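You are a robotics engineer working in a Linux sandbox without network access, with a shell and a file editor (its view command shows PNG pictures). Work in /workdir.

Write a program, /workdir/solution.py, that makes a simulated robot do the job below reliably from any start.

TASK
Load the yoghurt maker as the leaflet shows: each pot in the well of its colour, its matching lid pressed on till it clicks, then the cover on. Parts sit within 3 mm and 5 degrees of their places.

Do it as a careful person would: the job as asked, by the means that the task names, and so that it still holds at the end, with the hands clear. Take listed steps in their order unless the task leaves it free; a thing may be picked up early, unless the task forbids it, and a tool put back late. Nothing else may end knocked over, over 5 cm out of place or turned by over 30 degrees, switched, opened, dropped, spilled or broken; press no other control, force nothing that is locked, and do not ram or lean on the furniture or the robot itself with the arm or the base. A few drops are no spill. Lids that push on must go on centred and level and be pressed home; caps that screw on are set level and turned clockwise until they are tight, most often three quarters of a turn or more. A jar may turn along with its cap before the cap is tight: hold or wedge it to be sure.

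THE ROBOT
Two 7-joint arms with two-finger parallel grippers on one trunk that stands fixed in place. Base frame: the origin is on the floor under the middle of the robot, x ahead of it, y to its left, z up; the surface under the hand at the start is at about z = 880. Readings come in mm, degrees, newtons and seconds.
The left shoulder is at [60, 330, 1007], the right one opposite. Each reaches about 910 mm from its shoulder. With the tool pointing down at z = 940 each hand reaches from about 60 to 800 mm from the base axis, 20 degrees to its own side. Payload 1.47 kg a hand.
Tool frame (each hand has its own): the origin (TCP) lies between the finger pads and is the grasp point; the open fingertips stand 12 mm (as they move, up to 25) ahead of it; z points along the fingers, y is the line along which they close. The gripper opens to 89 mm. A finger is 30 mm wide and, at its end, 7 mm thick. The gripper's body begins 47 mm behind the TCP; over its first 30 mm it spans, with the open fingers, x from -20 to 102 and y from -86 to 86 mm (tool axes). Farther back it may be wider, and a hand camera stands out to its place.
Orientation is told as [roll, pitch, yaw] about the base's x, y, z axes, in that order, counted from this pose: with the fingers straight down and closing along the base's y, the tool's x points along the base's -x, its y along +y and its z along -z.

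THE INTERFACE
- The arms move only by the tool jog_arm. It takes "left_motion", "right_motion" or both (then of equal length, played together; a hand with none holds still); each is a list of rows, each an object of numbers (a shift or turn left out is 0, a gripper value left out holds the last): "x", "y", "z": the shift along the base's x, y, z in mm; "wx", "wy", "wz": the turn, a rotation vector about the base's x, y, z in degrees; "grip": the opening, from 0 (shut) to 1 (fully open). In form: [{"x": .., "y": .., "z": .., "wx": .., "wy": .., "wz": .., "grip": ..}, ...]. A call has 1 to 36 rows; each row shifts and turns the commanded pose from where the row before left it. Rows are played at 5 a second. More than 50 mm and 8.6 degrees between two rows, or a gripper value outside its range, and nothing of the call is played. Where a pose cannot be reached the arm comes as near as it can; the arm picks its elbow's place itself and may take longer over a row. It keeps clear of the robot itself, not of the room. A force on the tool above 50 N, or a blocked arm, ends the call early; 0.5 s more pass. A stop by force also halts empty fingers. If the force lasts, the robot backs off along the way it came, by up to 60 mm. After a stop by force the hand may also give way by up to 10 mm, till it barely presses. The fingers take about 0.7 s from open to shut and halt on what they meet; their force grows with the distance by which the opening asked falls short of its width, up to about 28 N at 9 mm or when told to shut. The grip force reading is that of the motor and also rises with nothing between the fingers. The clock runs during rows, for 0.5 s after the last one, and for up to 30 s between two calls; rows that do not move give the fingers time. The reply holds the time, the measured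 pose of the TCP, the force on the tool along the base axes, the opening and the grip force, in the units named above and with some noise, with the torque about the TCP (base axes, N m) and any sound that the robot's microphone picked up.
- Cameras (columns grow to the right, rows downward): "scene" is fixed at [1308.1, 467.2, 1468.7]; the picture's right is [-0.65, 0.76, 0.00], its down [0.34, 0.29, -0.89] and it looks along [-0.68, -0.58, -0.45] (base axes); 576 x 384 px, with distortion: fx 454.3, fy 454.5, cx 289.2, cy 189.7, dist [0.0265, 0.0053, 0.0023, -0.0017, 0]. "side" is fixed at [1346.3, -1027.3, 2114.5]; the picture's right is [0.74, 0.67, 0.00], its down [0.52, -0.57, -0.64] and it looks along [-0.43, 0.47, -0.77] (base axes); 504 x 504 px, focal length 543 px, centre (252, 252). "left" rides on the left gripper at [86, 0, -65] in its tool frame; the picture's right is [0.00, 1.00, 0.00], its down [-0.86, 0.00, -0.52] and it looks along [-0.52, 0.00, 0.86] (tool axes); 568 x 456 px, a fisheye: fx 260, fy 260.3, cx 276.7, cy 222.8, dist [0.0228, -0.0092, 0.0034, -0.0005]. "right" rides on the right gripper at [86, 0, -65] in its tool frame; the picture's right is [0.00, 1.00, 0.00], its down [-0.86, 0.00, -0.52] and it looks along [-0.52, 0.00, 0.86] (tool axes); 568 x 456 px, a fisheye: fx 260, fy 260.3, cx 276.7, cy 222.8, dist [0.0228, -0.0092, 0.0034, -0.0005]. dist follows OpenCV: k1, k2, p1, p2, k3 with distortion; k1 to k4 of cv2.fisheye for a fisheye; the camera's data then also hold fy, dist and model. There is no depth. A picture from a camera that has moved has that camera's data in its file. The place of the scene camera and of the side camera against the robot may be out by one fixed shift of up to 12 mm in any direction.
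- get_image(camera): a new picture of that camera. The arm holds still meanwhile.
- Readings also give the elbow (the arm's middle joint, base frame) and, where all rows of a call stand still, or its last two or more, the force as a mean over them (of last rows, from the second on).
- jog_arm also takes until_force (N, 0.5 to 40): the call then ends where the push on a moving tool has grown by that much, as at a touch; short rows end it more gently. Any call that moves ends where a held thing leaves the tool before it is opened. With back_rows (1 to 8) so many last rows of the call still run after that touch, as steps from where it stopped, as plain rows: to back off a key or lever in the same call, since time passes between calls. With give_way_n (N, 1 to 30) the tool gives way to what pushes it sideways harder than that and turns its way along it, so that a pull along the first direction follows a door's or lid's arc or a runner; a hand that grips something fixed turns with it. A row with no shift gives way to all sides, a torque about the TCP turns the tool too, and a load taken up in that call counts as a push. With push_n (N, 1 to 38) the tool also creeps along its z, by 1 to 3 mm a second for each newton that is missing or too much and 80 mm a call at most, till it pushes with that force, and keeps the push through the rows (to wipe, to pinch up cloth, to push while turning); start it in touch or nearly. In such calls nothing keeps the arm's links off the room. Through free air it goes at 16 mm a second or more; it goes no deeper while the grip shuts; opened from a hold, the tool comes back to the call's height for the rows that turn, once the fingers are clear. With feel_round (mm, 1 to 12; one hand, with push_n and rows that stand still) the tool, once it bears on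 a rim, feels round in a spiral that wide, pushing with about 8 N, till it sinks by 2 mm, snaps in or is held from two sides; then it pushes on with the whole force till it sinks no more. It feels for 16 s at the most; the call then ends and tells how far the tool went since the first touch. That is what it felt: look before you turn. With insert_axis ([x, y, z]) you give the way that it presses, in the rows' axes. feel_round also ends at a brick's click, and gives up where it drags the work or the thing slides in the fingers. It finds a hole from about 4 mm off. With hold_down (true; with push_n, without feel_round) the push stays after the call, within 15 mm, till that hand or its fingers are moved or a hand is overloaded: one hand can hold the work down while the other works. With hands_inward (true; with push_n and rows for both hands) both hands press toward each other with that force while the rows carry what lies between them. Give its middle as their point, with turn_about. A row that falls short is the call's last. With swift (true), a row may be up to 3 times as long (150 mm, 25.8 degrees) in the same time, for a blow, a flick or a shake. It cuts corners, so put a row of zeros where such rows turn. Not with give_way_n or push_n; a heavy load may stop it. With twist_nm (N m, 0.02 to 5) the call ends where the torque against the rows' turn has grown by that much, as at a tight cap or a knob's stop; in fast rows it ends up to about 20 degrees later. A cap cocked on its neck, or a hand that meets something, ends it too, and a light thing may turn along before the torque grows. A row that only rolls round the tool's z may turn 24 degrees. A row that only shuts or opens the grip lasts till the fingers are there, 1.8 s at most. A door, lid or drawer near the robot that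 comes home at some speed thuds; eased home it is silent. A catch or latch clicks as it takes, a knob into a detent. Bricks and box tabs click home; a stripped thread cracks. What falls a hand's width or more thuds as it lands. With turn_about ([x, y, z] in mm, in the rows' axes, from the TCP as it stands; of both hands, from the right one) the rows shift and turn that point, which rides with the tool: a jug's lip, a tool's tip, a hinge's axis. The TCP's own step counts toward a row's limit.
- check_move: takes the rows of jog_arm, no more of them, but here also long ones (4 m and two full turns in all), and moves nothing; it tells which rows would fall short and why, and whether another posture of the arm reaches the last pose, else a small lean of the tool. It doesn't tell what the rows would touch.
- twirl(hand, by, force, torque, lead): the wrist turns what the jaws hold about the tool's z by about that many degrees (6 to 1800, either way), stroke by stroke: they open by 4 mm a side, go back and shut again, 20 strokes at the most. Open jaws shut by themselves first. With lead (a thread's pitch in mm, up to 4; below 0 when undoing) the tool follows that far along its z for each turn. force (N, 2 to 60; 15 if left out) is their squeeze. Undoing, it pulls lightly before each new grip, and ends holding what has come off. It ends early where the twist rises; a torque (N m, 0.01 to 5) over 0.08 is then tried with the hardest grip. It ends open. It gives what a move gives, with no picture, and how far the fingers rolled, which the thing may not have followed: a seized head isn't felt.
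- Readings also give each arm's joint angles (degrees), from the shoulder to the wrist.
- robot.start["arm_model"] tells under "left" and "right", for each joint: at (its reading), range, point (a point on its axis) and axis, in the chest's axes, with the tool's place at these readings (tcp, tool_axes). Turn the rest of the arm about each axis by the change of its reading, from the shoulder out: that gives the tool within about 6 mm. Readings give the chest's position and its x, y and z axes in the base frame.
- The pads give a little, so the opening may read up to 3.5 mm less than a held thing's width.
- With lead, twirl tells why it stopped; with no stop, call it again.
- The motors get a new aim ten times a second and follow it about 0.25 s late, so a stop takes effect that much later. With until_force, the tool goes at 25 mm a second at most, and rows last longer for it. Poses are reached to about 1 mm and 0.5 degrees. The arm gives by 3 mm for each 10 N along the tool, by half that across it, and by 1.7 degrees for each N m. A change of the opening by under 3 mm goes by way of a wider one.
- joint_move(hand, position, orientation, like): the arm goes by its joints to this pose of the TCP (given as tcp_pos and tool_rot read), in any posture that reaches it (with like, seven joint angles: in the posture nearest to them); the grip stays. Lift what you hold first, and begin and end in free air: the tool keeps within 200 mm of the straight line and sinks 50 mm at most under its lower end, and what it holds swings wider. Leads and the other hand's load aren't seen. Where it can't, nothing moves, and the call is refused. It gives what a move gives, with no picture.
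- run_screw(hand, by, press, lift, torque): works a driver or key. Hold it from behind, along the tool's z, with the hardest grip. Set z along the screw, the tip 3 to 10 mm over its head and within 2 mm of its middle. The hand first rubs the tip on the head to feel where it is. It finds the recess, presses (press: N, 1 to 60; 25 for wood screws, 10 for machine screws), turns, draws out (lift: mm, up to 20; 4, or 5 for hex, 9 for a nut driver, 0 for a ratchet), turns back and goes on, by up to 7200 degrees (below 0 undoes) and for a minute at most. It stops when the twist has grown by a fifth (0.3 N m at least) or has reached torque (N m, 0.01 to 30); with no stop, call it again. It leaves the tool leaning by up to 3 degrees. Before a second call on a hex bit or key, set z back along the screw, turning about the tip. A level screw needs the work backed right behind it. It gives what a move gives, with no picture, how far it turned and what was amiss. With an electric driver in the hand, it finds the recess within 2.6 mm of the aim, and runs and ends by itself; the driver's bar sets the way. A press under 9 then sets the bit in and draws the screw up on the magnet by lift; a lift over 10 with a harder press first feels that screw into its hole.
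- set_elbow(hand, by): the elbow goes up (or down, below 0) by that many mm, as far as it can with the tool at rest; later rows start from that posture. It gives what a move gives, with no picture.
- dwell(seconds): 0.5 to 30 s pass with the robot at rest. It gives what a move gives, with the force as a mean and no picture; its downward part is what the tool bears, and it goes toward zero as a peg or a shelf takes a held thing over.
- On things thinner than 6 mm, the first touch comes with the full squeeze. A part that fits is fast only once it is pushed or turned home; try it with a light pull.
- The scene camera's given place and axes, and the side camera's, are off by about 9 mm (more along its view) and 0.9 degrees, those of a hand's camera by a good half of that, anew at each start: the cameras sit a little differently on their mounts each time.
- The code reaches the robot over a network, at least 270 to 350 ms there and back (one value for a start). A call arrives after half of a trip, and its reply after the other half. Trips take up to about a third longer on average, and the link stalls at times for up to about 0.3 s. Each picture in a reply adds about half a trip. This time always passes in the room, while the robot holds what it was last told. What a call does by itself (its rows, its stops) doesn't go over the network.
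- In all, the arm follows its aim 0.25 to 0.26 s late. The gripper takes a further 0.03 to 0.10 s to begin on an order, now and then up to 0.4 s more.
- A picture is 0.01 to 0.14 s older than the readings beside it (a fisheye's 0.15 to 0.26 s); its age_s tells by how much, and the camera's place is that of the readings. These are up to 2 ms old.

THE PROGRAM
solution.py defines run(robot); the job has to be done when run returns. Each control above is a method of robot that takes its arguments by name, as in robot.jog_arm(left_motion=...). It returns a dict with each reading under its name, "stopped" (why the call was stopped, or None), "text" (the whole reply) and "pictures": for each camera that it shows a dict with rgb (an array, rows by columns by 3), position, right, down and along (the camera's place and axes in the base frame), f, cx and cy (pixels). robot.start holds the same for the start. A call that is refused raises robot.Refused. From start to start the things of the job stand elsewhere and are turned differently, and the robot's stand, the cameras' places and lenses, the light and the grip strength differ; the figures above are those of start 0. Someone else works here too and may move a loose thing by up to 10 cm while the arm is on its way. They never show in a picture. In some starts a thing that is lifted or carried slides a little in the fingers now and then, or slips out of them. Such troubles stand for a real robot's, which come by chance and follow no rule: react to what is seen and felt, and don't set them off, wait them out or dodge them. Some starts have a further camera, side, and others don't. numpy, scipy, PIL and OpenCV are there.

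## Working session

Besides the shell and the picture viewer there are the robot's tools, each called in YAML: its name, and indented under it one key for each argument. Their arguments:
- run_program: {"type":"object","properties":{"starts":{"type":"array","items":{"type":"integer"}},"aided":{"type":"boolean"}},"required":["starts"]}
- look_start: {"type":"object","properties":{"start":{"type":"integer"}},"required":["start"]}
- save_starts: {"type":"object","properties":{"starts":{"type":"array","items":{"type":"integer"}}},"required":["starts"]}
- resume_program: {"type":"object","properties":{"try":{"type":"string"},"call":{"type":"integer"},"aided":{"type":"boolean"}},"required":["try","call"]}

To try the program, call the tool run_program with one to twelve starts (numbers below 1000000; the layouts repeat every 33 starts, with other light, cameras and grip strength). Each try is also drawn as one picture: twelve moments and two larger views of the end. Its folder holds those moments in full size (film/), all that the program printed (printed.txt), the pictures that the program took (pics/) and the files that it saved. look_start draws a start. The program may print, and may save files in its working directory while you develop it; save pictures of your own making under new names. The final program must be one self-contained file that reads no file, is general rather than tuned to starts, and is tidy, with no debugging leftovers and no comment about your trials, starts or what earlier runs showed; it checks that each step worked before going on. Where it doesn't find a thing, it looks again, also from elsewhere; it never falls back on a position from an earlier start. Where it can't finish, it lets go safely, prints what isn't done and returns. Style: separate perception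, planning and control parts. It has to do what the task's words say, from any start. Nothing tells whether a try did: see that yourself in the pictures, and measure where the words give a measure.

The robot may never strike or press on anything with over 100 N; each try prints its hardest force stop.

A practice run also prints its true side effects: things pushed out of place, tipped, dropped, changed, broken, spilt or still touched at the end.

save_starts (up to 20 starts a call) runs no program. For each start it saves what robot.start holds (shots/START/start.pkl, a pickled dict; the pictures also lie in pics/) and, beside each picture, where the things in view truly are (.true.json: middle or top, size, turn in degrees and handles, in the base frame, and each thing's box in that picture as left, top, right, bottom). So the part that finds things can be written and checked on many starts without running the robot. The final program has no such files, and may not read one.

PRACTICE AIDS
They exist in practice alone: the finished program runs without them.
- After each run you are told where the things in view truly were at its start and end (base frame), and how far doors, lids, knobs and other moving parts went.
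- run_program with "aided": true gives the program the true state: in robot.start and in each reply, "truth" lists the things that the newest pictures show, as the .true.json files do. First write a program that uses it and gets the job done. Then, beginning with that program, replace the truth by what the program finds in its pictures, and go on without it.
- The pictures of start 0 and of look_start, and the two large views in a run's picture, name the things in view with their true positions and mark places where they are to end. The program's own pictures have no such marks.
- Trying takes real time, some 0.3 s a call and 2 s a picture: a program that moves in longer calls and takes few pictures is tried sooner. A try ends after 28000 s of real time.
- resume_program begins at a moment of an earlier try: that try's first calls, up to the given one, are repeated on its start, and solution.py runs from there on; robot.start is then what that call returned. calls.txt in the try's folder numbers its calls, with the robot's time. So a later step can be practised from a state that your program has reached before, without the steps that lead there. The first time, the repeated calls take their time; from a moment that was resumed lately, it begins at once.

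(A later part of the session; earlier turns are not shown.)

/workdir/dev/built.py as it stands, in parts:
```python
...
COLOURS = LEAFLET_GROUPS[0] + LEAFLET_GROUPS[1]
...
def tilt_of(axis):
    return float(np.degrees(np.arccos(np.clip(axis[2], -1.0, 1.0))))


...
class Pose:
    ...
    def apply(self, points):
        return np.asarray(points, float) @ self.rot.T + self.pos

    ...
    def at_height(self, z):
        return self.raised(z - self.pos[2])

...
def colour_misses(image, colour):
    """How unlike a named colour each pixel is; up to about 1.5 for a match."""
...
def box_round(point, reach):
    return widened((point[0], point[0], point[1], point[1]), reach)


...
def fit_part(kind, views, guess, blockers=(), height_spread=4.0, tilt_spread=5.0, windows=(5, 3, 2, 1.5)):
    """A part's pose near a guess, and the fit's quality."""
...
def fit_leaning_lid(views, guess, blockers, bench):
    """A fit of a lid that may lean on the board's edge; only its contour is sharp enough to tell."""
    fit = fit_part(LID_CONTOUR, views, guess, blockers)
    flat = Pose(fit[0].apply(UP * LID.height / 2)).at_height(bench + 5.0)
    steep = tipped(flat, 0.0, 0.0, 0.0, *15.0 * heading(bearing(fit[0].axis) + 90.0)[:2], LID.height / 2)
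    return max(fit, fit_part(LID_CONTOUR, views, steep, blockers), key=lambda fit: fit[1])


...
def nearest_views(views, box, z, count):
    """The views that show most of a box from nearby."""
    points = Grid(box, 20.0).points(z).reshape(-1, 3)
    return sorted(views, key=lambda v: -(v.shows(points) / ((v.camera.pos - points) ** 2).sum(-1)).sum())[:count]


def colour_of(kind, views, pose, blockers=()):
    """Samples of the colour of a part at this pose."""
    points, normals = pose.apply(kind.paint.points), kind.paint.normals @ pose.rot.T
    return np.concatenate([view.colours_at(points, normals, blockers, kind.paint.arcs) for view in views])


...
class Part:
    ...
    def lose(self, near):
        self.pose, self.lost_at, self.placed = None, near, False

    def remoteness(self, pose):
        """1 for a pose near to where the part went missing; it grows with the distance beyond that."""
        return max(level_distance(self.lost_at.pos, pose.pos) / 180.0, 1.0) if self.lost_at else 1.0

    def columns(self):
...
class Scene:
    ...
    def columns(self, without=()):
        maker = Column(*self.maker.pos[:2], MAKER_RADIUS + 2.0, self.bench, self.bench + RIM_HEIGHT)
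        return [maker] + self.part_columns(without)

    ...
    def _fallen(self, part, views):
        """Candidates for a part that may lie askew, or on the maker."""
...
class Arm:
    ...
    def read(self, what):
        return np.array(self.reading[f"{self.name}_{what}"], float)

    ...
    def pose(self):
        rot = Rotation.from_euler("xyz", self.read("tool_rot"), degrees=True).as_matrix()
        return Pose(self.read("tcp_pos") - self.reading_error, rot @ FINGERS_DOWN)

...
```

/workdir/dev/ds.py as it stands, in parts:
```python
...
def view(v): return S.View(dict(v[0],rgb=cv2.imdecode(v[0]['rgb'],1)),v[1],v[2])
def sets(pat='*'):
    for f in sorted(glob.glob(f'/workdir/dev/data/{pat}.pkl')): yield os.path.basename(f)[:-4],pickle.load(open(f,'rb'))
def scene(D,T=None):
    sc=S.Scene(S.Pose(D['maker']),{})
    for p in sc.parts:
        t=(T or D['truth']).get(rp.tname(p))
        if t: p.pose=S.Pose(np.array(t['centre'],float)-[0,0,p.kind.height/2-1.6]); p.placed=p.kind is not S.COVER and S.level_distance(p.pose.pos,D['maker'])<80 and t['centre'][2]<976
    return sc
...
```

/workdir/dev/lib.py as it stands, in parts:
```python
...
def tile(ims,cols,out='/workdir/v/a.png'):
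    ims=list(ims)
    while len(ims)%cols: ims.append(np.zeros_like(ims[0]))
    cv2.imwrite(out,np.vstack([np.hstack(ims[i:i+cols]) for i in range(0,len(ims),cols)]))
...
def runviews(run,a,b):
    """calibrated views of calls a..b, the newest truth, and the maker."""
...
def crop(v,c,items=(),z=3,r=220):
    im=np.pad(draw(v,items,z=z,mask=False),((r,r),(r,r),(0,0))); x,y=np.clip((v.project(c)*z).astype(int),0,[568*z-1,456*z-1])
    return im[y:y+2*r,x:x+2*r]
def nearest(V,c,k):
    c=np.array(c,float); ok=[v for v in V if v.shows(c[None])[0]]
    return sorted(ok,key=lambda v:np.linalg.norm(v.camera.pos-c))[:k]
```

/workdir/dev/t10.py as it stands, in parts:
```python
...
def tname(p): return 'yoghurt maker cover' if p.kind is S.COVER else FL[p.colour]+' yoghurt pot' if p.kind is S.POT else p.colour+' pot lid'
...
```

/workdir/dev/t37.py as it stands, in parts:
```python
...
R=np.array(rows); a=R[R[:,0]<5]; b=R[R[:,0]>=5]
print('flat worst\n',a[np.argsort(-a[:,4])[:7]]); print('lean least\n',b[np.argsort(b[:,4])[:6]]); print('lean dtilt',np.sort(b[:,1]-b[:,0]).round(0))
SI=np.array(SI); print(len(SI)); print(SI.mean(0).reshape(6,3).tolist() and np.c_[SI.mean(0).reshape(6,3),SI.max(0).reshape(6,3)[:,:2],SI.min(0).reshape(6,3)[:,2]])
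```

```bash
cd /workdir; cat dev/show.py; for s in 97 55 56 62 71 76 79; do echo "== $s"; grep -E 'unseated|^[0-9]+        ' runs/025_start$s/fits.txt | cut -c1-110 | head -16; done
```

```text
import sys,pickle,numpy as np
run=sys.argv[1]; a=int(sys.argv[2]) if len(sys.argv)>2 else 0; b=int(sys.argv[3]) if len(sys.argv)>3 else 9999
L=pickle.load(open(f'/workdir/runs/{run}/log.pkl','rb'))
np.set_printoptions(precision=1,suppress=True,linewidth=250)
last=L[0][2]
for n,(name,k,r) in enumerate(L):
    if name=='start': continue
    if name=='get_image':
        if a<=n<=b: print(n,'pic',k['camera'])
        continue
    h='left' if 'left_motion' in k or k.get('hand')=='left' else 'right'; rows=k.get(h+'_motion',[])
    d=np.array([sum(x.get(c,0) for x in rows) for c in 'xyz']); p=np.array(r[h+'_tcp_pos'])
    extra=[l[:230] for l in r['text'].split('\n') if not l.startswith(('left_','right_','chest','clock','left joints','right joints','stops so'))]
    extra=[('TOUCH' if 'changed by as much' in l else l) for l in extra]
    o={x:v for x,v in k.items() if not x.endswith('motion')}
    if a<=n<=b: print(n,f"{r['clock']:.0f}",h[0],len(rows),'d',d,'p',p,'e',p-np.array(last[h+'_tcp_pos'])-d,r[h+'_tool_rot'],'F',r[h+'_wrist_force'],'g',r[h+'_finger_gap'],*(['J',np.round(r[h+'_joint angles']).astype(int).tolist(),np.round(r[h+'_elbow'])] if len(sys.argv)>4 else []),*o.values(),*extra)
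    last=r
== 97
207 unseated 30 []
207        yellow pot q 0.84 d [0.4 0.3 0.3] tilt 0.3/0 err [-0.1  0.9  1.6]
207        red pot q 0.96 d [1.3 0.1 0.1] tilt 0.1/0 err [-0.3  0.9  1.4]
207        white pot q 0.83 d [0.2 0.1 0.2] tilt 0.6/0 err [0.2 0.6 1.5]
== 55
161 unseated 10 []
161        yellow pot q 0.88 d [1.1 0.7 0.6] tilt 0.2/0 err [0.1 0.  1.8]
161        red pot q 0.83 d [-0.1 -0.5  0.7] tilt 0.2/0 err [-0.8 -0.1  1.9]
161        white pot q 0.79 d [0.2 0.4 0.1] tilt 0.3/0 err [ 0.3 -0.3  1.3]
310 unseated 30 ['green pot']
310        yellow pot q 0.44 d [0.4 0.3 1.2] tilt 1.8/2 err [ 0.3 -0.2  1.4]
310        red pot q 0.84 d [ 0.2 -0.3  0.4] tilt 0.1/0 err [-0.5  0.2  1.6]
310        white pot q 0.74 d [0.2 0.2 0.2] tilt 0.3/0 err [ 0.3 -0.3  1.4]
310        brown pot q 0.80 d [ 0.2  0.6 -0.2] tilt 0.8/0 err [0.2 0.4 1.1]
310        blue pot q 0.87 d [-0.4  0.2  0.3] tilt 0.4/0 err [ 0.1 -0.3  1.5]
310        green pot q 0.24 d [-0.   0.2 -3. ] tilt 2.0/25 err [-6.1  3.9 -8.8]
371 unseated 10 []
371        yellow pot q 0.68 d [ 1.3  0.9 -0.3] tilt 0.7/0 err [0.3 1.  0.9]
371        red pot q 0.66 d [ 1.2  1.5 -1. ] tilt 1.0/0 err [0.6 0.3 0.2]
371        white pot q 0.75 d [ 1.4  0.6 -0.4] tilt 0.7/0 err [ 1.  -0.1  0.8]
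371        brown pot q 0.81 d [ 0.6  1.1 -0.4] tilt 1.2/0 err [0.3 0.7 0.8]
== 56
66 unseated 10 []
237 unseated 10 []
237        yellow pot q 0.89 d [0.3 0.5 0. ] tilt 0.3/0 err [-0.7  0.5  1. ]
237        red pot q 0.90 d [-0.9  1.2  0.2] tilt 0.3/0 err [-0.8  0.3  1.2]
237        white pot q 0.75 d [-0.4 -0.   0.2] tilt 0.3/0 err [-0.6 -0.1  1.2]
237        brown pot q 0.78 d [-0.5 -1.6  0. ] tilt 1.1/0 err [-0.6 -0.4  1. ]
237        blue pot q 0.85 d [-0.  -0.6  0.3] tilt 0.5/0 err [-1.3  0.1  1.3]
237        green pot q 0.89 d [-1.1  0.2  0.2] tilt 0.6/0 err [-1.1 -0.2  1.2]
== 62
62 unseated 10 []
318 unseated 10 []
318        yellow pot q 0.63 d [ 0.2 -1.1  0.4] tilt 1.6/0 err [-0.   0.4  1.6]
318        red pot q 0.83 d [1.  1.5 0. ] tilt 0.9/0 err [-0.5  0.7  1.2]
318        white pot q 0.41 d [-0.3  1.2  0.6] tilt 2.7/0 err [0.5 0.7 1.8]
318        brown pot q 0.82 d [-0.3  0.5 -0.3] tilt 1.0/0 err [-0.6  0.2  0.9]
318        blue pot q 0.88 d [-0.6  0.4  0.2] tilt 0.4/0 err [0.4 0.2 1.4]
318        green pot q 0.86 d [ 0.6 -0.4  0.2] tilt 0.4/0 err [0.1 0.9 1.4]
== 71
81 unseated 10 []
282 unseated 30 ['white pot']
282        yellow pot q 0.81 d [-0.7  0.3 -0.1] tilt 0.1/0 err [-0.6 -0.4  0.9]
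282        red pot q 0.86 d [ 0.5 -0.1 -0.1] tilt 0.2/0 err [-0.3 -0.2  0.9]
282        white pot q 0.20 d [-5.5  0.1  0.9] tilt 4.3/59 err [-12.9   5.6  -5.1]
282        brown pot q 0.77 d [-0.7  0.2 -0. ] tilt 0.3/0 err [-0.8 -0.4  1. ]
282        blue pot q 0.86 d [ 0.8 -0.1  0.1] tilt 0.1/0 err [-0.3 -0.4  1.2]
282        green pot q 0.84 d [-0.4 -0.3  0. ] tilt 0.5/0 err [-1.2 -0.6  1.1]
346 unseated 30 []
346        yellow pot q 0.80 d [-0.6  0.2 -0.1] tilt 0.2/0 err [-0.5 -0.3  0.9]
346        red pot q 0.86 d [ 0.7  0.  -0.4] tilt 0.4/0 err [-0.1 -0.1  0.7]
346        brown pot q 0.75 d [-0.7  0.4 -0.2] tilt 0.4/0 err [-0.6 -0.2  0.8]
346        blue pot q 0.84 d [ 0.9 -0.2 -0. ] tilt 0.2/0 err [-0.3 -0.3  1. ]
346        green pot q 0.82 d [-0.5 -0.2 -0.2] tilt 0.5/0 err [-1.1 -0.4  0.9]
411 unseated 30 []
411        yellow pot q 0.81 d [-0.5  0.5  0.1] tilt 0.5/0 err [-0.5 -0.2  1.2]
== 76
270 unseated 10 ['red pot']
270        yellow pot q 0.66 d [-0.3  0.6  0.2] tilt 1.4/0 err [0.  0.5 1.6]
270        red pot q 0.19 d [-1.1  5.1  0.2] tilt 4.5/53 err [-10.1  10.3  -5.6]
270        white pot q 0.72 d [-1.   0.4 -0.1] tilt 1.1/0 err [-0.2 -0.5  1.2]
270        brown pot q 0.79 d [-1.3  0.1 -0.2] tilt 1.4/0 err [-1.2  0.7  1.2]
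270        blue pot q 0.83 d [-0.8 -0.   0.2] tilt 1.0/0 err [-0.7 -0.1  1.6]
270        green pot q 0.90 d [-0.3 -0.1 -0.4] tilt 0.2/0 err [-0.3 -0.5  1. ]
291 unseated 20 ['red pot']
291        yellow pot q 0.68 d [ 0.5  0.9 -0.1] tilt 1.8/0 err [0.8 0.9 1.3]
291        red pot q 0.24 d [ 1.3  0.6 -1.7] tilt 2.0/53 err [-6.8  7.7 -7.3]
291        white pot q 0.74 d [-1.1  0.3  0. ] tilt 1.1/0 err [-0.2 -0.5  1.4]
291        brown pot q 0.77 d [-0.8 -0.  -0.6] tilt 1.1/0 err [-0.6  0.7  0.8]
291        blue pot q 0.83 d [-0.1 -0.1 -0.2] tilt 0.6/0 err [ 0.  -0.2  1.2]
291        green pot q 0.90 d [ 0.5 -0.1 -0.7] tilt 0.3/0 err [ 0.4 -0.5  0.6]
311 unseated 30 ['red pot']
311        yellow pot q 0.67 d [ 0.8  1.1 -0.2] tilt 1.8/0 err [1.  0.9 1.1]
== 79
291 unseated 30 []
291        yellow pot q 0.81 d [-0.2 -0.1  0.1] tilt 0.3/0 err [-0.2 -0.9  0.9]
291        red pot q 0.86 d [0.4 0.  0.1] tilt 0.2/0 err [ 0.3 -1.   0.8]
291        white pot q 0.66 d [ 0.9 -0.2 -0.6] tilt 0.3/0 err [ 0.8 -0.7  0.2]
291        brown pot q 0.72 d [-1.   1.1  0.2] tilt 1.1/0 err [-1.  -0.3  1. ]
291        blue pot q 0.89 d [-0.1  0.2  0.2] tilt 0.8/0 err [-0.4  0.1  1. ]
291        green pot q 0.92 d [-0.1  1.   0.2] tilt 0.5/0 err [-0.8 -0.4  1. ]
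371 unseated 30 []
371        yellow pot q 0.66 d [ 0.2 -0.6 -0.5] tilt 0.4/0 err [-0.8 -0.5  0.3]
371        red pot q 0.87 d [0.3 0.1 0. ] tilt 0.3/0 err [ 0.3 -1.   0.8]
371        white pot q 0.67 d [ 0.9 -0.4 -0.8] tilt 0.3/0 err [ 0.9 -0.8  0. ]
371        brown pot q 0.71 d [-0.7  0.9  0.4] tilt 0.8/0 err [-0.9 -0.4  1.1]
371        blue pot q 0.89 d [-0.   0.3  0.4] tilt 0.7/0 err [-0.3  0.1  1.2]
371        green pot q 0.91 d [-0.2  1.1  0.4] tilt 0.5/0 err [-0.9 -0.2  1.2]
435 unseated 30 []
435        yellow pot q 0.64 d [ 0.  -0.9 -0.6] tilt 0.7/0 err [-0.8 -0.6  0.2]
```

```bash
cd /workdir; grep -n 'green lid' runs/025_start35/fits.txt | cut -c1-130 | head -70; grep -n 'lid' runs/025_start35/fits.txt | head -20
```

```text
15:     green lid: tilt 0.0/0 err [0.2 1.  1.1] 
43:     green lid: tilt 0.0/0 err [-0.2  0.8  1.1] 
78:     green lid: tilt 0.0/0 err [-0.1  1.1  1.1] 
141:     green lid: tilt 0.0/0 err [0.2 0.2 1.1] 
154:     green lid: tilt 0.0/0 err [0.3 0.1 1.1] 
167:     green lid: tilt 0.0/0 err [0.1 0.1 1.1] 
195:     green lid: tilt 0.0/0 err [0.1 0.1 1.1]False 
224:428 plan green lid right cost 0.3 pitch 0 
225:430 sight green lid OK q 0.96 d [ 0.4  0.1 -0.2] tilt 0.0/0 err [0.5 0.1 0.9] col 0.3
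226:435  hand green lid OK q 1.00 d [-0.2  0.   0.6] tilt 0.7/0 err [-0.4  0.8  1. ] 
229:     green lid: tilt 10.7/180 err [-1.2  1.  -1.7] 
238:458 plan green lid right cost 1.8 pitch 0 
239:460 sight green lid OK q 0.56 d [-3.7 -0.3 -0.1] tilt 9.5/180 err [-4.8  0.6 -1.7] col 0.3
242:     green lid: tilt 13.2/180 err [-1.1  1.2 -2.6] 
251:485 plan green lid right cost 3.5 pitch 4 
252:487 sight green lid OK q 0.78 d [-0.8 -0.7  0.2] tilt 15.5/180 err [-2.2  0.5 -2.5] col 0.3
253:492  hand green lid OK q 0.93 d [ 2.6  0.1 -1.3] tilt 0.5/180 err [ 2.5  0.9 -0.4] 
254:494  hand green lid OK q 0.90 d [-1.   0.5  0.9] tilt 2.1/180 err [-0.1 -1.1  1. ] 
256:497   seat green lid False off [-0.3 -0.3 11. ] False
257:500  hand green lid OK q 0.85 d [ 0.8  0.  -0.4] tilt 2.3/178 err [ 1.2 -2.1  0.1] 
259:504   seat green lid False off [0.8 0.1 9.2] False
260:507  hand green lid OK q 0.91 d [-0.8 -0.1  1.1] tilt 1.1/180 err [ 0.3 -2.   0.4] 
262:511   seat green lid False off [ 0.2  0.4 10.2] False
263:514  hand green lid OK q 1.00 d [ 1.  -0.9  0.8] tilt 14.5/165 err [-2.4  0.8 -0.1] 
266:     green lid: tilt 15.1/180 err [-0.8  0.8 -1.7] 
275:541 plan green lid right cost 2.1 pitch -4 
276:543 sight green lid OK q 0.68 d [-1.4 -4.4  0. ] tilt 15.9/180 err [-2.3 -3.7 -1.7] col 0.1
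277:548  hand green lid OK q 0.81 d [1.8 1.4 3. ] tilt 4.0/180 err [0.2 0.2 3.8] 
278:550  hand green lid OK q 0.92 d [ 0.2 -0.5 -0.5] tilt 0.8/176 err [-0.6  1.   3.3] 
280:553   seat green lid False off [ 1.3 -0.2 13.2] False
281:556  hand green lid OK q 0.86 d [-0.1  0.2 -0.3] tilt 1.8/180 err [0.5 0.2 2.7] 
283:560   seat green lid False off [ 1.   1.8 12.4] False
284:563  hand green lid OK q 0.81 d [-0.1  0.2 -0. ] tilt 1.7/180 err [-0.3 -0.   2. ] 
286:567   seat green lid False off [-0.6  0.9 12.3] False
289:     green lid: MISSING 
293:     green lid: MISSING 
297:     green lid: MISSING 
318:     green lid: tilt 4.1/180 err [-0.4  1.2  2.9]False 
320:639 plan green lid right cost 0.8 pitch 0 
321:641 sight green lid OK q 0.48 d [-0.1 -0.4 -0. ] tilt 4.0/180 err [-0.5  0.8  2.9] col 0.2
322:646  hand green lid OK q 0.83 d [-0.1 -0.7 -2. ] tilt 1.4/179 err [-0.2  0.3  2. ] 
323:648  hand green lid OK q 0.83 d [ 0.4 -0.  -0.2] tilt 2.3/179 err [ 0.8 -0.9  0.8] 
325:651   seat green lid False off [ 1.   0.3 11.7] False
326:654  hand green lid OK q 0.81 d [-0.2  0.1  0.3] tilt 1.0/179 err [ 0.3 -0.1  1.5] 
328:658   seat green lid False off [ 0.3  1.1 11.3] False
329:661  hand green lid OK q 0.85 d [-0.2  0.3  0.4] tilt 0.7/179 err [0.4 0.2 1.6] 
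331:665   seat green lid False off [ 0.6  0.2 11.5] False
332:668  hand green lid OK q 0.88 d [-0.4 -0.9 -0.7] tilt 2.4/176 err [ 0.2 -1.   0.9] 
336:     green lid: MISSING 
10:     yellow lid: tilt 0.0/0 err [-0.   0.3  1.1] 
11:     red lid: tilt 15.4/17 err [0.  1.5 0.3] 
12:     white lid: tilt 0.0/0 err [0.4 1.9 1.1] 
13:     brown lid: tilt 7.3/0 err [1.4 0.4 0.5] 
14:     blue lid: tilt 0.0/0 err [-0.3  1.1  1.1] 
15:     green lid: tilt 0.0/0 err [0.2 1.  1.1] 
38:     yellow lid: tilt 0.0/0 err [-0.2 -0.   1.1] 
39:     red lid: tilt 17.5/17 err [-0.   1.2 -0.6] 
40:     white lid: tilt 0.0/0 err [-0.1  1.1  1.1] 
41:     brown lid: tilt 12.1/0 err [ 1.5 -0.3 -0.4] 
42:     blue lid: tilt 8.4/0 err [-0.6  0.5 -0.1] 
43:     green lid: tilt 0.0/0 err [-0.2  0.8  1.1] 
73:     yellow lid: tilt 0.0/0 err [-0.3  0.4  1.1] 
74:     red lid: tilt 15.8/17 err [-0.1  1.6 -0.1] 
75:     white lid: tilt 0.0/0 err [0.4 1.4 1.1] 
76:     brown lid: tilt 9.6/0 err [1.1 0.9 0.8] 
77:     blue lid: tilt 0.0/0 err [-0.3  0.6  1.1] 
78:     green lid: tilt 0.0/0 err [-0.1  1.1  1.1] 
101:218 plan white lid right cost 0.5 pitch 0 
102:222 sight white lid OK q 0.84 d [-0.2 -0.6  0.1] tilt 0.0/0 err [0.2 0.8 1.1] col 0.7
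```

```bash
cd /workdir; python3 dev/show.py 025_start35 430 438; for f in runs/0{11,12,13,14,15,16,17,21,25}_*/printed.txt; do python3 - "$f" <<'EOF'
import sys
L=open(sys.argv[1]).read().split('\n'); out=[]
for i,l in enumerate(L):
    if 'slipped' in l and not (i and L[i-1].startswith('drop')): out.append(l.split(':')[0])
print(sys.argv[1].split('/')[1],out,end='; ')
EOF
done; echo; cat dev/slips.py | head -30; ls runs/025_start35/pics | sed -n '1,3p'
```

```text
430 pic right
431 811 r 5 d [  0.6   0.  -19.9] p [523.6  92.7 928.4] e [-0.2  0.9  0.2] [-0.3, 0.0, 2.2] F [0.0, 1.1, 0.5] g 69.0 5.0
432 813 r 4 d [  1.3  -1.1 -14.8] p [524.8  91.  913.3] e [-0.1 -0.6 -0.3] [0.0, 0.1, 2.6] F [0.3, 0.2, 0.1] g 69.0 5.0
433 815 r 1 d [0 0 0] p [524.8  91.1 913.4] e [0.  0.1 0.1] [0.1, 0.1, 2.6] F [-0.3, 1.3, -0.2] g 57.4
434 816 r 4 d [ 0.1  0.6 36.3] p [525.1  92.5 950.3] e [0.2 0.8 0.6] [0.1, 0.1, 2.1] F [-0.2, -0.3, 0.0] g 57.4
435 pic right
436 821 r 25 d [ -90.4 -365.7   64.9] p [ 481.2  -93.6 1008.2] e [ 46.5 179.6  -7. ] [0.5, -0.5, -37.5] F [0.7, 0.1, 0.5] g 0.1 stopped in row 16 (right hand): the held thing left the tool; the commanded pose is now the measured one
437 824 r 13 d [-140.1 -327.8  161.5] p [ 342.5 -419.5 1168.3] e [ 1.4  1.9 -1.4] [-0.2, 0.0, -57.9] F [0.5, -1.2, 0.6] g 88.6
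438 pic left
011_start34 []; 011_start37 []; 011_start38 []; 011_start39 []; 011_start40 []; 011_start41 []; 011_start42 []; 011_start43 []; 011_start44 []; 011_start46 []; 011_start47 ['green pot']; 011_start48 []; 012_start34 []; 012_start37 ['yellow pot', 'white pot', 'brown pot']; 012_start38 []; 012_start40 []; 012_start41 ['white pot']; 012_start42 []; 012_start43 []; 012_start44 []; 013_start49 []; 013_start50 []; 013_start51 []; 013_start53 ['white pot', 'brown pot', 'brown pot']; 013_start54 []; 013_start55 ['yellow pot', 'brown pot', 'red lid']; 013_start56 []; 013_start57 []; 014_start58 ['white pot', 'green pot']; 014_start59 []; 014_start60 ['white lid']; 014_start61 ['blue pot']; 014_start62 ['white pot']; 014_start63 []; 014_start64 []; 014_start65 []; 015_start66 []; 015_start67 []; 015_start68 []; 015_start69 []; 015_start70 []; 015_start71 ['white lid']; 015_start72 ['yellow pot']; 015_start73 ['yellow pot', 'white pot']; 016_start74 []; 016_start75 []; 016_start76 []; 016_start77 []; 016_start78 ['yellow pot']; 016_start79 []; 017_start80 ['yellow pot']; 017_start81 []; 017_start82 []; 017_start83 []; 017_start84 ['brown pot']; 017_start85 []; 017_start86 []; 017_start87 ['red pot']; 017_start88 []; 017_start89 []; 021_start90 []; 021_start91 []; 021_start92 []; 021_start93 []; 021_start94 []; 021_start95 []; 021_start96 []; 021_start97 []; 025_start35 ['red pot', 'green lid']; 025_start55 []; 025_start56 []; 025_start62 []; 025_start71 []; 025_start76 []; 025_start79 []; 025_start97 []; 
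import pickle,glob,sys,numpy as np
for f in sorted(sum((glob.glob(f'/workdir/runs/{a}_start*/log.pkl') for a in sys.argv[1:]),[])):
    L=pickle.load(open(f,'rb')); g=None; opened=False
    for n,(nm,k,r) in enumerate(L):
        if nm!='jog_arm': continue
        h='left' if 'left_motion' in k else 'right'; rows=k[h+'_motion']
        if 'grip' in rows[0]:
            g=(n,r['clock'],np.array(r[h+'_tcp_pos']),r[h+'_finger_gap']) if rows[0]['grip']==0 and r[h+'_finger_gap']>20 else None
        elif g and (r[h+'_finger_gap']<20 or r[h+'_gripper_force']<8):
            print(f.split('/')[-2],n,'calls after grip',n-g[0],'t',round(r['clock']-g[1],1),'moved',(np.array(r[h+'_tcp_pos'])-g[2]).round(),'z0',g[2][2],'gap',g[3],r[h+'_finger_gap'],len(rows),(r['stopped'] or '')[:17],r.get('heard')); g=None
000_left.json
000_left.png
000_right.json
```

```bash
cd /workdir/dev; cat replay.py | head -50; cat > t40.py <<'EOF'
from lib import *
ims=[]
for run,a,b,name in (('025_start35',438,460,'green pot lid'),('025_start35',343,364,'green pot lid'),('025_start79',225,291,'red pot lid')):
    V,T,mk=runviews(run,a,b); t=T[name]; print(t)
    ims+=[crop(v,np.array(t['centre'],float),z=4,r=150) for v in nearest(V,t['centre'],5)]
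tile(ims,5)
EOF
python3 t40.py
```

```text
"""Replay a recorded run through the recorded program (or the current one with CUR=1), printing estimates against the truth."""
import sys,os,pickle,glob,importlib.util; sys.path.insert(0,'/workdir/dev')
import numpy as np, cv2
np.set_printoptions(precision=1,suppress=True,linewidth=220)
FL=dict(yellow='lemon',red='strawberry',white='plain',brown='chocolate',blue='blueberry',green='pistachio')
def tname(p): return 'yoghurt maker cover' if p.kind.name=='cover' else FL[p.colour]+' yoghurt pot' if p.kind.name=='pot' else p.colour+' pot lid'
class End(BaseException): pass
class Fake:
    class Refused(Exception): pass
    def __init__(s,run,stop=10**9):
        s.dir=f'/workdir/runs/{run}'; s.L=pickle.load(open(s.dir+'/log.pkl','rb')); s.n=0; s.stop=stop; s.truth={}
        fs=[f for f in sorted(glob.glob(s.dir+'/pics/*.png'),key=lambda f:int(os.path.basename(f).split('_')[0])) if '/000_' not in f]
        s.files=dict(zip([n for n,l in enumerate(s.L) if l[0]=='get_image'],fs)); s.start=s.full(0)
    def full(s,n):
        r=dict(s.L[n][2])
        if r.get('pictures'): r['pictures']={c:dict(p,rgb=cv2.imread(s.files[n] if n else f'{s.dir}/pics/000_{c}.png')[:,:,::-1].copy()) for c,p in r['pictures'].items()}
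        for t in r.get('truth',[]): s.truth[t['name']]=dict(t,n=n)
        return r
    def __getattr__(s,name):
        def call(**k):
            s.n+=1
            if s.n>=len(s.L) or s.n>s.stop: raise End()
            if s.L[s.n][0]!=name: print('DIVERGED at',s.n,name,s.L[s.n][0]); raise End()
            return s.full(s.n)
        return call
def module(run):
    if os.environ.get('CUR'):
        from lib import S; return S
    sp=importlib.util.spec_from_file_location('sol',f'/workdir/runs/{run}/solution.py'); m=importlib.util.module_from_spec(sp); sys.modules['sol']=m; sp.loader.exec_module(m); return m
def replay(run,stop=10**9):
    S=module(run); F=Fake(run,stop); job=S.Job(F); keep=[]
    def terr(part,pose):
        t=F.truth.get(tname(part))
        if not t: return ''
        return f"err {pose.apply([0,0,part.kind.height/2])-t['centre']} tilt {S.tilt_of(pose.axis):.1f}/{t['tilt']}"+('' if t['n']==F.n else ' (old)')
    bf=S.best_fit; last={}
    def best_fit(kind,views,guesses,*a,**k):
        r=bf(kind,views,guesses,*a,**k); last.update(pose=r[0],q=r[1],kind=kind,view=views[0],n=F.n,guess=guesses[0],args=(a,k)); keep.append(dict(last)); return r
    S.best_fit=best_fit
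    sg=S.Scene.sight
    def sight(self,part,views,expected,**k):
        r=sg(self,part,views,expected,**k); print(F.n,'sight',part,'OK' if r else 'NONE',f"q {last['q']:.2f} d",last['pose'].pos-expected.pos,terr(part,last['pose'])); return r
    S.Scene.sight=sight
    ih=S.sight_in_hand
    def inhand(kind,view,expected,*a,**k):
        r=ih(kind,view,expected,*a,**k); print(F.n,' hand',cur[0],'OK' if r else 'NONE',f"q {last['q']:.2f} d",last['pose'].pos-expected.pos,terr(cur[0],last['pose'])); return r
    S.sight_in_hand=inhand
    fm=S.fit_maker; tm=S.Scene.track_maker
    def track(self,*a,**k):
        def fit(views,g,*aa,**kk):
{'name': 'green pot lid', 'centre': [396.0, -25.0, 888.0], 'size': [58.0, 58.0, 16.0], 'yaw': 121.0, 'tilt': 180, 'foot_top_z': [880.0, 896.0], 'n': 460}
{'name': 'green pot lid', 'centre': [524.0, 92.0, 897.0], 'size': [58.0, 58.0, 16.0], 'yaw': 90.0, 'tilt': 0, 'foot_top_z': [889.0, 905.0], 'n': 364}
{'name': 'red pot lid', 'centre': [484.0, -145.0, 909.0], 'size': [58.0, 58.0, 16.0], 'yaw': -132.0, 'tilt': 90, 'foot_top_z': [868.0, 949.0], 'n': 291}
```

View /workdir/v/a.png

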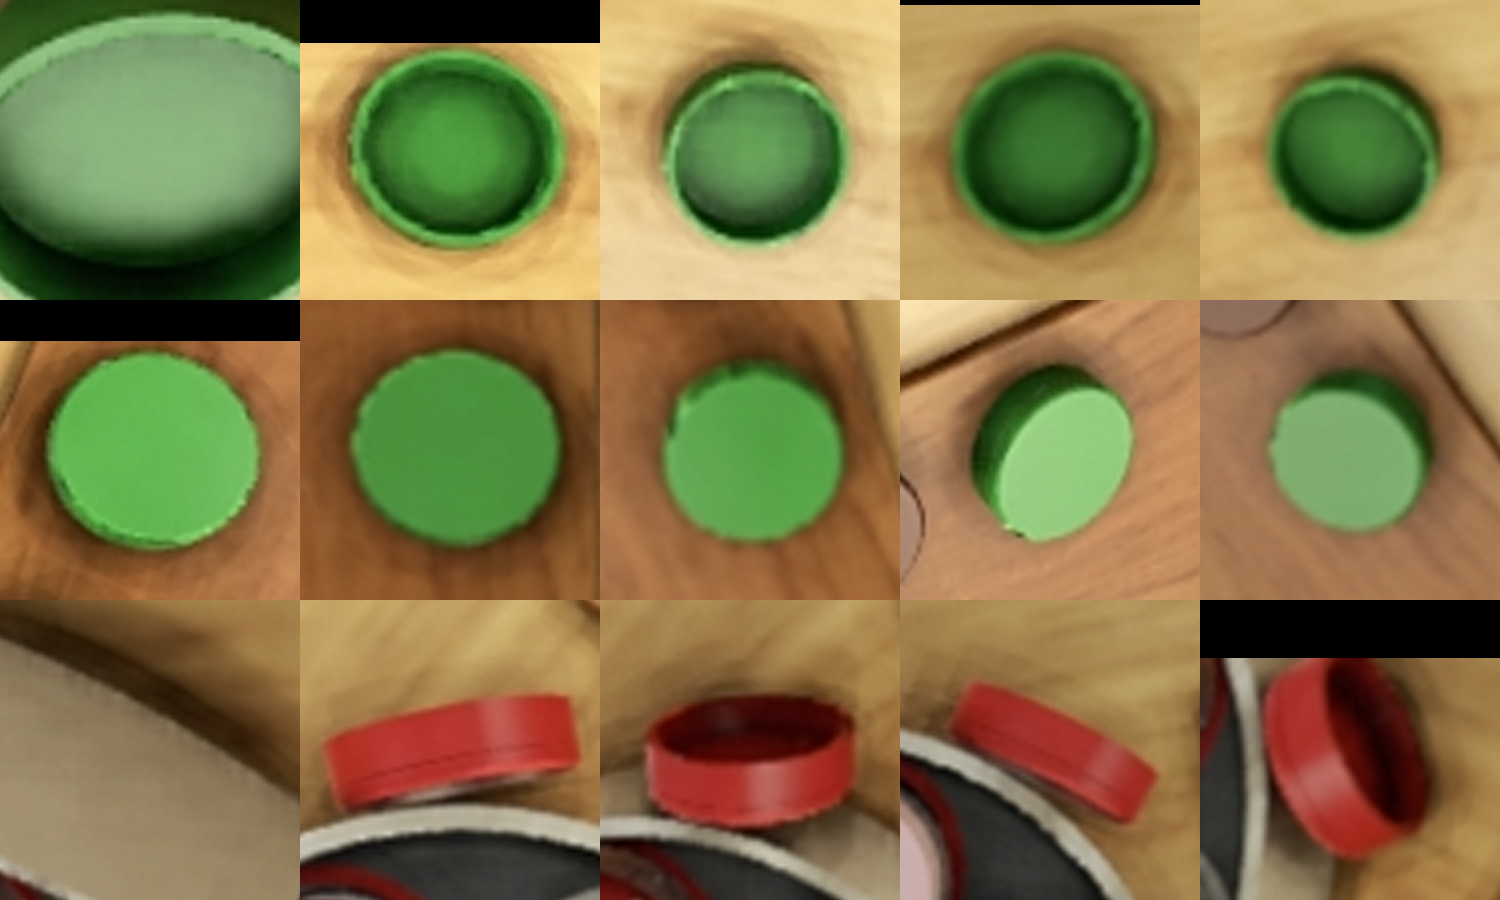

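```bash
cd /workdir/dev; python3 ds.py ../runs/025_start*; cat > t41.py <<'EOF'
from ds import *
rows=[]
def one(tag,V,sc,T):
    for p in sc.parts:
        if p.kind is not S.LID or not p.pose or p.placed: continue
        t=T[rp.tname(p)]; bl=sc.columns(without=[q for q in sc.parts if q.kind is not S.POT])
        if t['tilt']>30 or t['centre'][2]>900: continue
        for lv,off in ((0,[1.5,-1,0]),(9,[-2,1,0])):
            if t['tilt']<5 and lv!=9*(t['centre'][2]>891): continue
            g=S.Pose(p.pose.at_height(sc.bench+lv).pos+off)
            f,q=S.fit_leaning_lid(V,g,bl,sc.bench); mid=f.apply([0,0,8.15]); kw=dict(height_spread=.001,tilt_spread=.001,windows=(3,2,1.5))
            qf=max(S.fit_part(S.LID_CONTOUR,V,S.Pose(mid).at_height(sc.bench+l),bl,**kw)[1] for l in (0,9))
            Qf=max(S.fit_part(S.LID,V,S.Pose(mid).at_height(sc.bench+l),bl,**kw)[1] for l in (0,9))
            Q=S.fit_part(S.LID,V,f,bl,**kw)[1]; ti=S.tilt_of(f.axis)
            rows.append((tag,S.COLOURS.index(p.colour),t['tilt'],ti,f.pos[2]-sc.bench,f.pos[2]-sc.bench-29.1*np.sin(np.radians(ti)),q,q-qf,Q-Qf))
for run,D in sets():
    one(int(run.split('start')[1]),[view(v) for v in D['views']],scene(D),D['truth'])
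for run in sorted(glob.glob('../runs/025_*')):
    run=os.path.basename(run)
    for l in open(f'../runs/{run}/fits.txt').read().split('\n'):
        if ' unseated 10 ' in l:
            n=int(l.split()[0]); V,T,mk=runviews(run,n-30,n); one(int(run.split('start')[1]),V[-10:],scene(dict(maker=mk.pos),T),T)
R=np.array(rows); np.save('/tmp/lean.npy',R); a=R[R[:,2]<5]; b=R[R[:,2]>=5]; print(len(a),len(b))
print('start colour true est foot low q gain fullgain\nflat worst\n',a[np.argsort(-a[:,3])[:12]]); print('lean least\n',b[np.argsort(b[:,7])[:10]]); print('low edge of leaning',np.sort(b[:,5])[[0,1,2,-3,-2,-1]])
EOF
OMP_NUM_THREADS=1 timeout 560 python3 t41.py
```

```text
160 68
start colour true est foot low q gain fullgain
flat worst
 [[55.   5.   0.  10.4  1.7 -3.5  0.9 -0.  -0. ]
 [35.   4.   0.   9.9 -0.5 -5.6  1.   0.  -0.1]
 [35.   3.   0.   9.6  7.7  2.9  0.8  0.1 -0. ]
 [35.   4.   0.   8.3 -1.1 -5.3  1.   0.  -0.1]
 [62.   3.   0.   7.6  9.2  5.3  0.7 -0.  -0. ]
 [35.   3.   0.   7.2  8.5  4.8  0.8  0.1  0. ]
 [71.   3.   0.   6.7  8.5  5.1  0.8  0.   0. ]
 [35.   0.   0.   6.5  7.1  3.8  0.8  0.   0. ]
 [ 3.   2.   0.   6.1 -3.3 -6.4  0.8  0.1  0. ]
 [ 3.   0.   0.   6.1  8.   5.   0.8 -0.  -0. ]
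 [35.   3.   0.   5.2  8.8  6.2  0.8  0.1  0. ]
 [79.   0.   0.   5.   7.9  5.4  0.8  0.  -0. ]]
lean least
 [[55.   2.  11.  10.6  6.4  1.1  0.9  0.1  0.1]
 [55.   2.  11.  10.5  6.4  1.1  0.9  0.1  0.1]
 [55.   2.  11.  11.5  6.1  0.3  0.9  0.1  0.1]
 [55.   2.  11.  11.4  6.2  0.4  0.9  0.1  0.1]
 [55.   2.  11.   9.9  6.8  1.8  0.9  0.1  0.2]
 [55.   2.  11.   9.9  6.8  1.8  0.9  0.1  0.2]
 [55.   2.  11.   9.7  6.5  1.6  0.9  0.1  0.2]
 [55.   2.  11.   9.7  6.5  1.6  0.9  0.1  0.2]
 [79.   2.  15.  14.3  8.   0.8  0.9  0.2  0.2]
 [79.   2.  15.  14.3  8.   0.8  0.9  0.2  0.2]]
low edge of leaning [-1.9 -1.7 -1.1  1.8  1.8  2. ]
```

```bash
cd /workdir/dev; grep -E 'white (pot|lid)' ../runs/025_start71/fits.txt | tail -22 | cut -c1-120; cat > t42.py <<'EOF'
from lib import *
V,T,mk=runviews('025_start71',215,282); t=T['plain yoghurt pot']; print(len(V),t,T['white pot lid'])
tile([crop(v,np.array(t['centre'],float),z=3,r=180) for v in nearest(V,t['centre'],8)],4)
EOF
python3 t42.py
```

```text
     white lid: MISSING 
     white lid: MISSING 
282 unseated 30 ['white pot']
282        white pot q 0.20 d [-5.5  0.1  0.9] tilt 4.3/59 err [-12.9   5.6  -5.1]
     white pot: MISSINGFalse 
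     white lid: tilt 5.2/180 err [-0.1  1.5  3.4]False 
     white pot: MISSING 
     white lid: tilt 1.5/180 err [-0.2 -0.   3. ] 
     white pot: MISSING 
     white lid: tilt 1.3/180 err [-0.2 -0.1  3.2] 
     white pot: MISSING 
     white lid: tilt 1.0/180 err [-0.3 -0.1  3.3] 
     white pot: MISSINGFalse 
     white lid: tilt 1.0/180 err [-0.3 -0.1  3.3]False 
     white pot: MISSING 
     white lid: tilt 1.3/180 err [ 0.  -0.1  2.9] 
     white pot: MISSING 
     white lid: tilt 1.1/180 err [-0.2 -0.1  3.1] 
     white pot: MISSING 
     white lid: tilt 0.6/180 err [-0.2 -0.1  3.4] 
     white pot: MISSINGFalse 
     white lid: tilt 0.6/180 err [-0.2 -0.1  3.4]False 
30 {'name': 'plain yoghurt pot', 'centre': [650.0, -199.0, 947.0], 'size': [56.0, 56.0, 72.0], 'yaw': -106.0, 'tilt': 59, 'foot_top_z': [897.0, 996.0], 'n': 282} {'name': 'white pot lid', 'centre': [553.0, -199.0, 932.0], 'size': [58.0, 58.0, 16.0], 'yaw': -51.0, 'tilt': 180, 'foot_top_z': [924.0, 941.0], 'n': 282}
```

View /workdir/v/a.png

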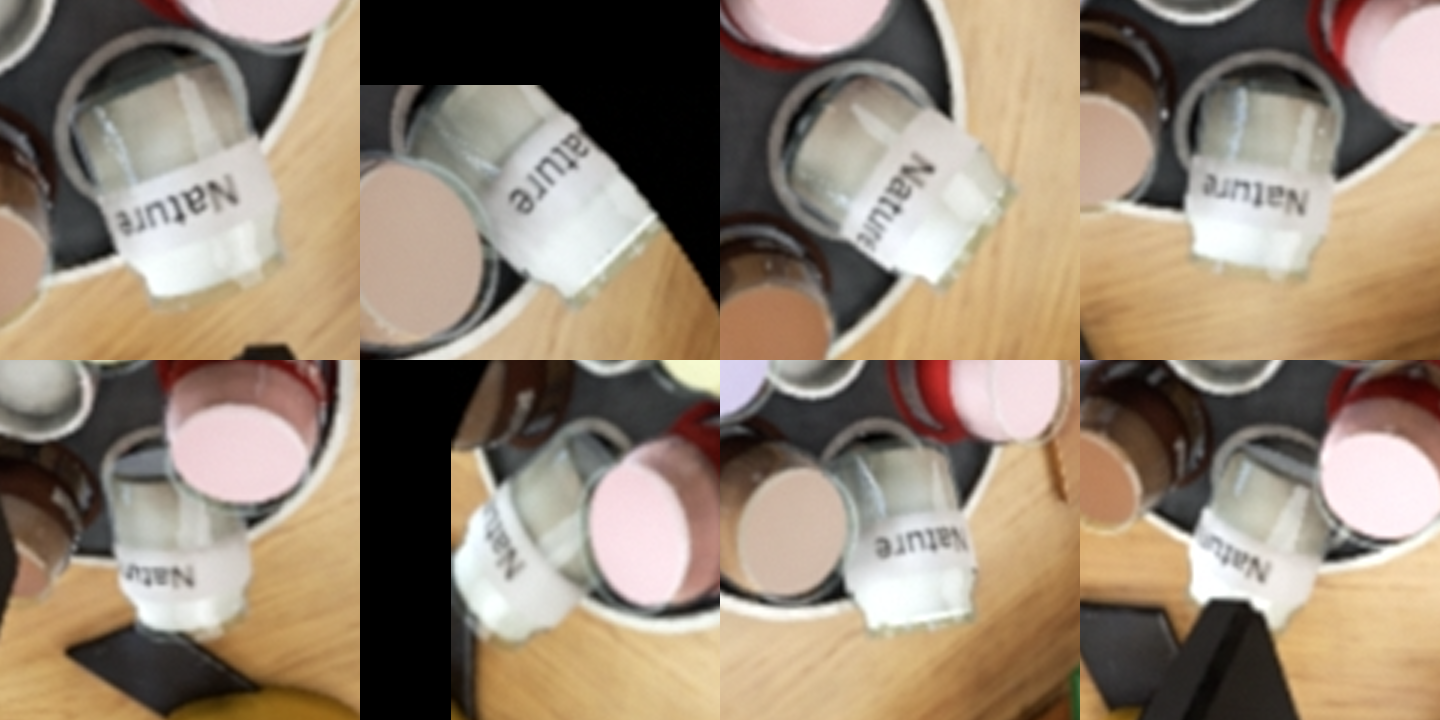

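```bash
cd /workdir/dev; cat > t43.py <<'EOF'
from ds import *
import time
def case(run,a,b,name):
    V,T,mk=runviews(run,a,b); V=V[-30:]; sc=scene(dict(maker=mk.pos),T); sc.maker=mk
    p=next(p for p in sc.parts if str(p)==name); t=T[rp.tname(p)]; p.lose(S.Pose(np.array(t['centre'],float)+[20,20,60]))
    return V,sc,p,t
if __name__=='__main__':
  for c in (('025_start71',215,282,'white pot'),('025_start35',298,364,'brown pot'),('025_start76',245,311,'red pot')):
    V,sc,p,t=case(*c); k=p.kind; cen=np.array(t['centre'],float); bl=sc.columns()
    G=[]; sa=S.search_askew; fp=S.fit_part; F=[]
    def spy(*a): r=sa(*a); G.extend(r); return r
    def spy2(*a,**kw): r=fp(*a,**kw); F.append((a[2],*r)); return r
    S.search_askew=spy; S.fit_part=spy2; t0=time.time(); C=sc._fallen(p,V); S.search_askew=sa; S.fit_part=fp
    print(c,len(V),len(C),len(F),round(time.time()-t0))
    G.sort(key=lambda g:-g[0]/p.remoteness(g[1])); d=lambda g:np.linalg.norm(g.apply([0,0,k.height/2])-cen)
    near=S.nearest_views(V,S.box_round(cen,20),cen[2],10); n=0
    for i,(s,g) in enumerate(G):
        if d(g)<9 and abs(S.tilt_of(g.axis)-t['tilt'])<17 and n<6:
            n+=1; sm=S.colour_of(k,near,g,bl); f,q=fp(k,near,g,bl,height_spread=8.,tilt_spread=10.)
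            print('  rank',i,f'score {s:.2f} d {d(g):.0f}',g.axis,len(sm),np.median(S.colour_misses(sm[None],p.colour)).round(1),f'-> q {q:.2f} d {d(f):.1f} tilt {S.tilt_of(f.axis):.0f}')
    for g,f,q in sorted(F,key=lambda x:-x[2])[:4]: print(f'  best q {q:.2f} d {d(f):.1f} tilt {S.tilt_of(f.axis):.0f}',f.axis)
EOF
OMP_NUM_THREADS=1 timeout 560 python3 t43.py
```

```text
('025_start71', 215, 282, 'white pot') 30 0 80 29
  rank 392 score 0.28 d 7 [-0.8  0.4  0.5] 199 0.3 -> q 0.24 d 7.9 tilt 65
  rank 559 score 0.27 d 5 [-0.9 -0.1  0.5] 345 0.4 -> q 0.24 d 5.6 tilt 59
  rank 571 score 0.26 d 8 [-0.8  0.6  0.3] 373 0.2 -> q 0.29 d 8.0 tilt 77
  rank 602 score 0.26 d 5 [-0.9  0.3  0.3] 421 0.3 -> q 0.22 d 7.1 tilt 74
  rank 680 score 0.26 d 7 [-0.7 -0.7  0.3] 433 0.4 -> q 0.30 d 6.2 tilt 71
  rank 704 score 0.26 d 8 [-0.6  0.4  0.7] 91 0.2 -> q 0.26 d 7.0 tilt 53
  best q 0.49 d 97.5 tilt 51 [-0.4  0.7  0.6]
  best q 0.47 d 96.1 tilt 47 [-0.5  0.5  0.7]
  best q 0.43 d 104.1 tilt 31 [ 0.4 -0.4  0.9]
  best q 0.41 d 100.5 tilt 40 [0.1 0.6 0.8]
('025_start35', 298, 364, 'brown pot') 30 2 80 30
  rank 68 score 0.27 d 2 [ 0.8 -0.3  0.5] 575 0.3 -> q 0.66 d 0.7 tilt 58
  rank 293 score 0.23 d 5 [-0.8  0.4  0.5] 438 1.0 -> q 0.31 d 6.0 tilt 52
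  rank 332 score 0.22 d 7 [ 0.6 -0.3  0.7] 582 0.4 -> q 0.49 d 4.3 tilt 49
  rank 374 score 0.22 d 5 [-0.7 -0.5  0.5] 512 1.3 -> q 0.35 d 8.2 tilt 60
  rank 1477 score 0.16 d 8 [0.4 0.6 0.7] 495 1.1 -> q 0.19 d 4.9 tilt 42
  rank 1619 score 0.15 d 5 [0.6 0.6 0.5] 564 1.1 -> q 0.22 d 4.4 tilt 61
  best q 0.66 d 0.7 tilt 58 [ 0.8 -0.3  0.5]
  best q 0.65 d 1.7 tilt 58 [ 0.8 -0.3  0.5]
  best q 0.49 d 4.3 tilt 49 [ 0.7 -0.3  0.7]
  best q 0.47 d 273.6 tilt 94 [-1.  -0.  -0.1]
('025_start76', 245, 311, 'red pot') 30 3 80 30
  rank 0 score 0.27 d 8 [ 0.7 -0.5  0.5] 460 0.2 -> q 0.62 d 0.8 tilt 55
  rank 4 score 0.25 d 9 [-0.6  0.6  0.5] 145 2.6 -> q 0.27 d 10.6 tilt 52
  rank 5 score 0.24 d 6 [0.4 0.8 0.5] 516 1.2 -> q 0.26 d 8.5 tilt 62
  rank 6 score 0.24 d 2 [-0.8  0.4  0.5] 131 2.7 -> q 0.29 d 4.5 tilt 53
  rank 7 score 0.24 d 6 [-0.8  0.2  0.5] 132 2.7 -> q 0.33 d 9.8 tilt 57
  rank 11 score 0.24 d 7 [ 0.5 -0.5  0.7] 478 0.2 -> q 0.64 d 2.8 tilt 49
  best q 0.64 d 2.8 tilt 49 [ 0.5 -0.5  0.7]
  best q 0.64 d 1.3 tilt 53 [ 0.6 -0.5  0.6]
  best q 0.62 d 0.8 tilt 55 [ 0.6 -0.5  0.6]
  best q 0.41 d 25.0 tilt 48 [-0.2  0.7  0.7]
```

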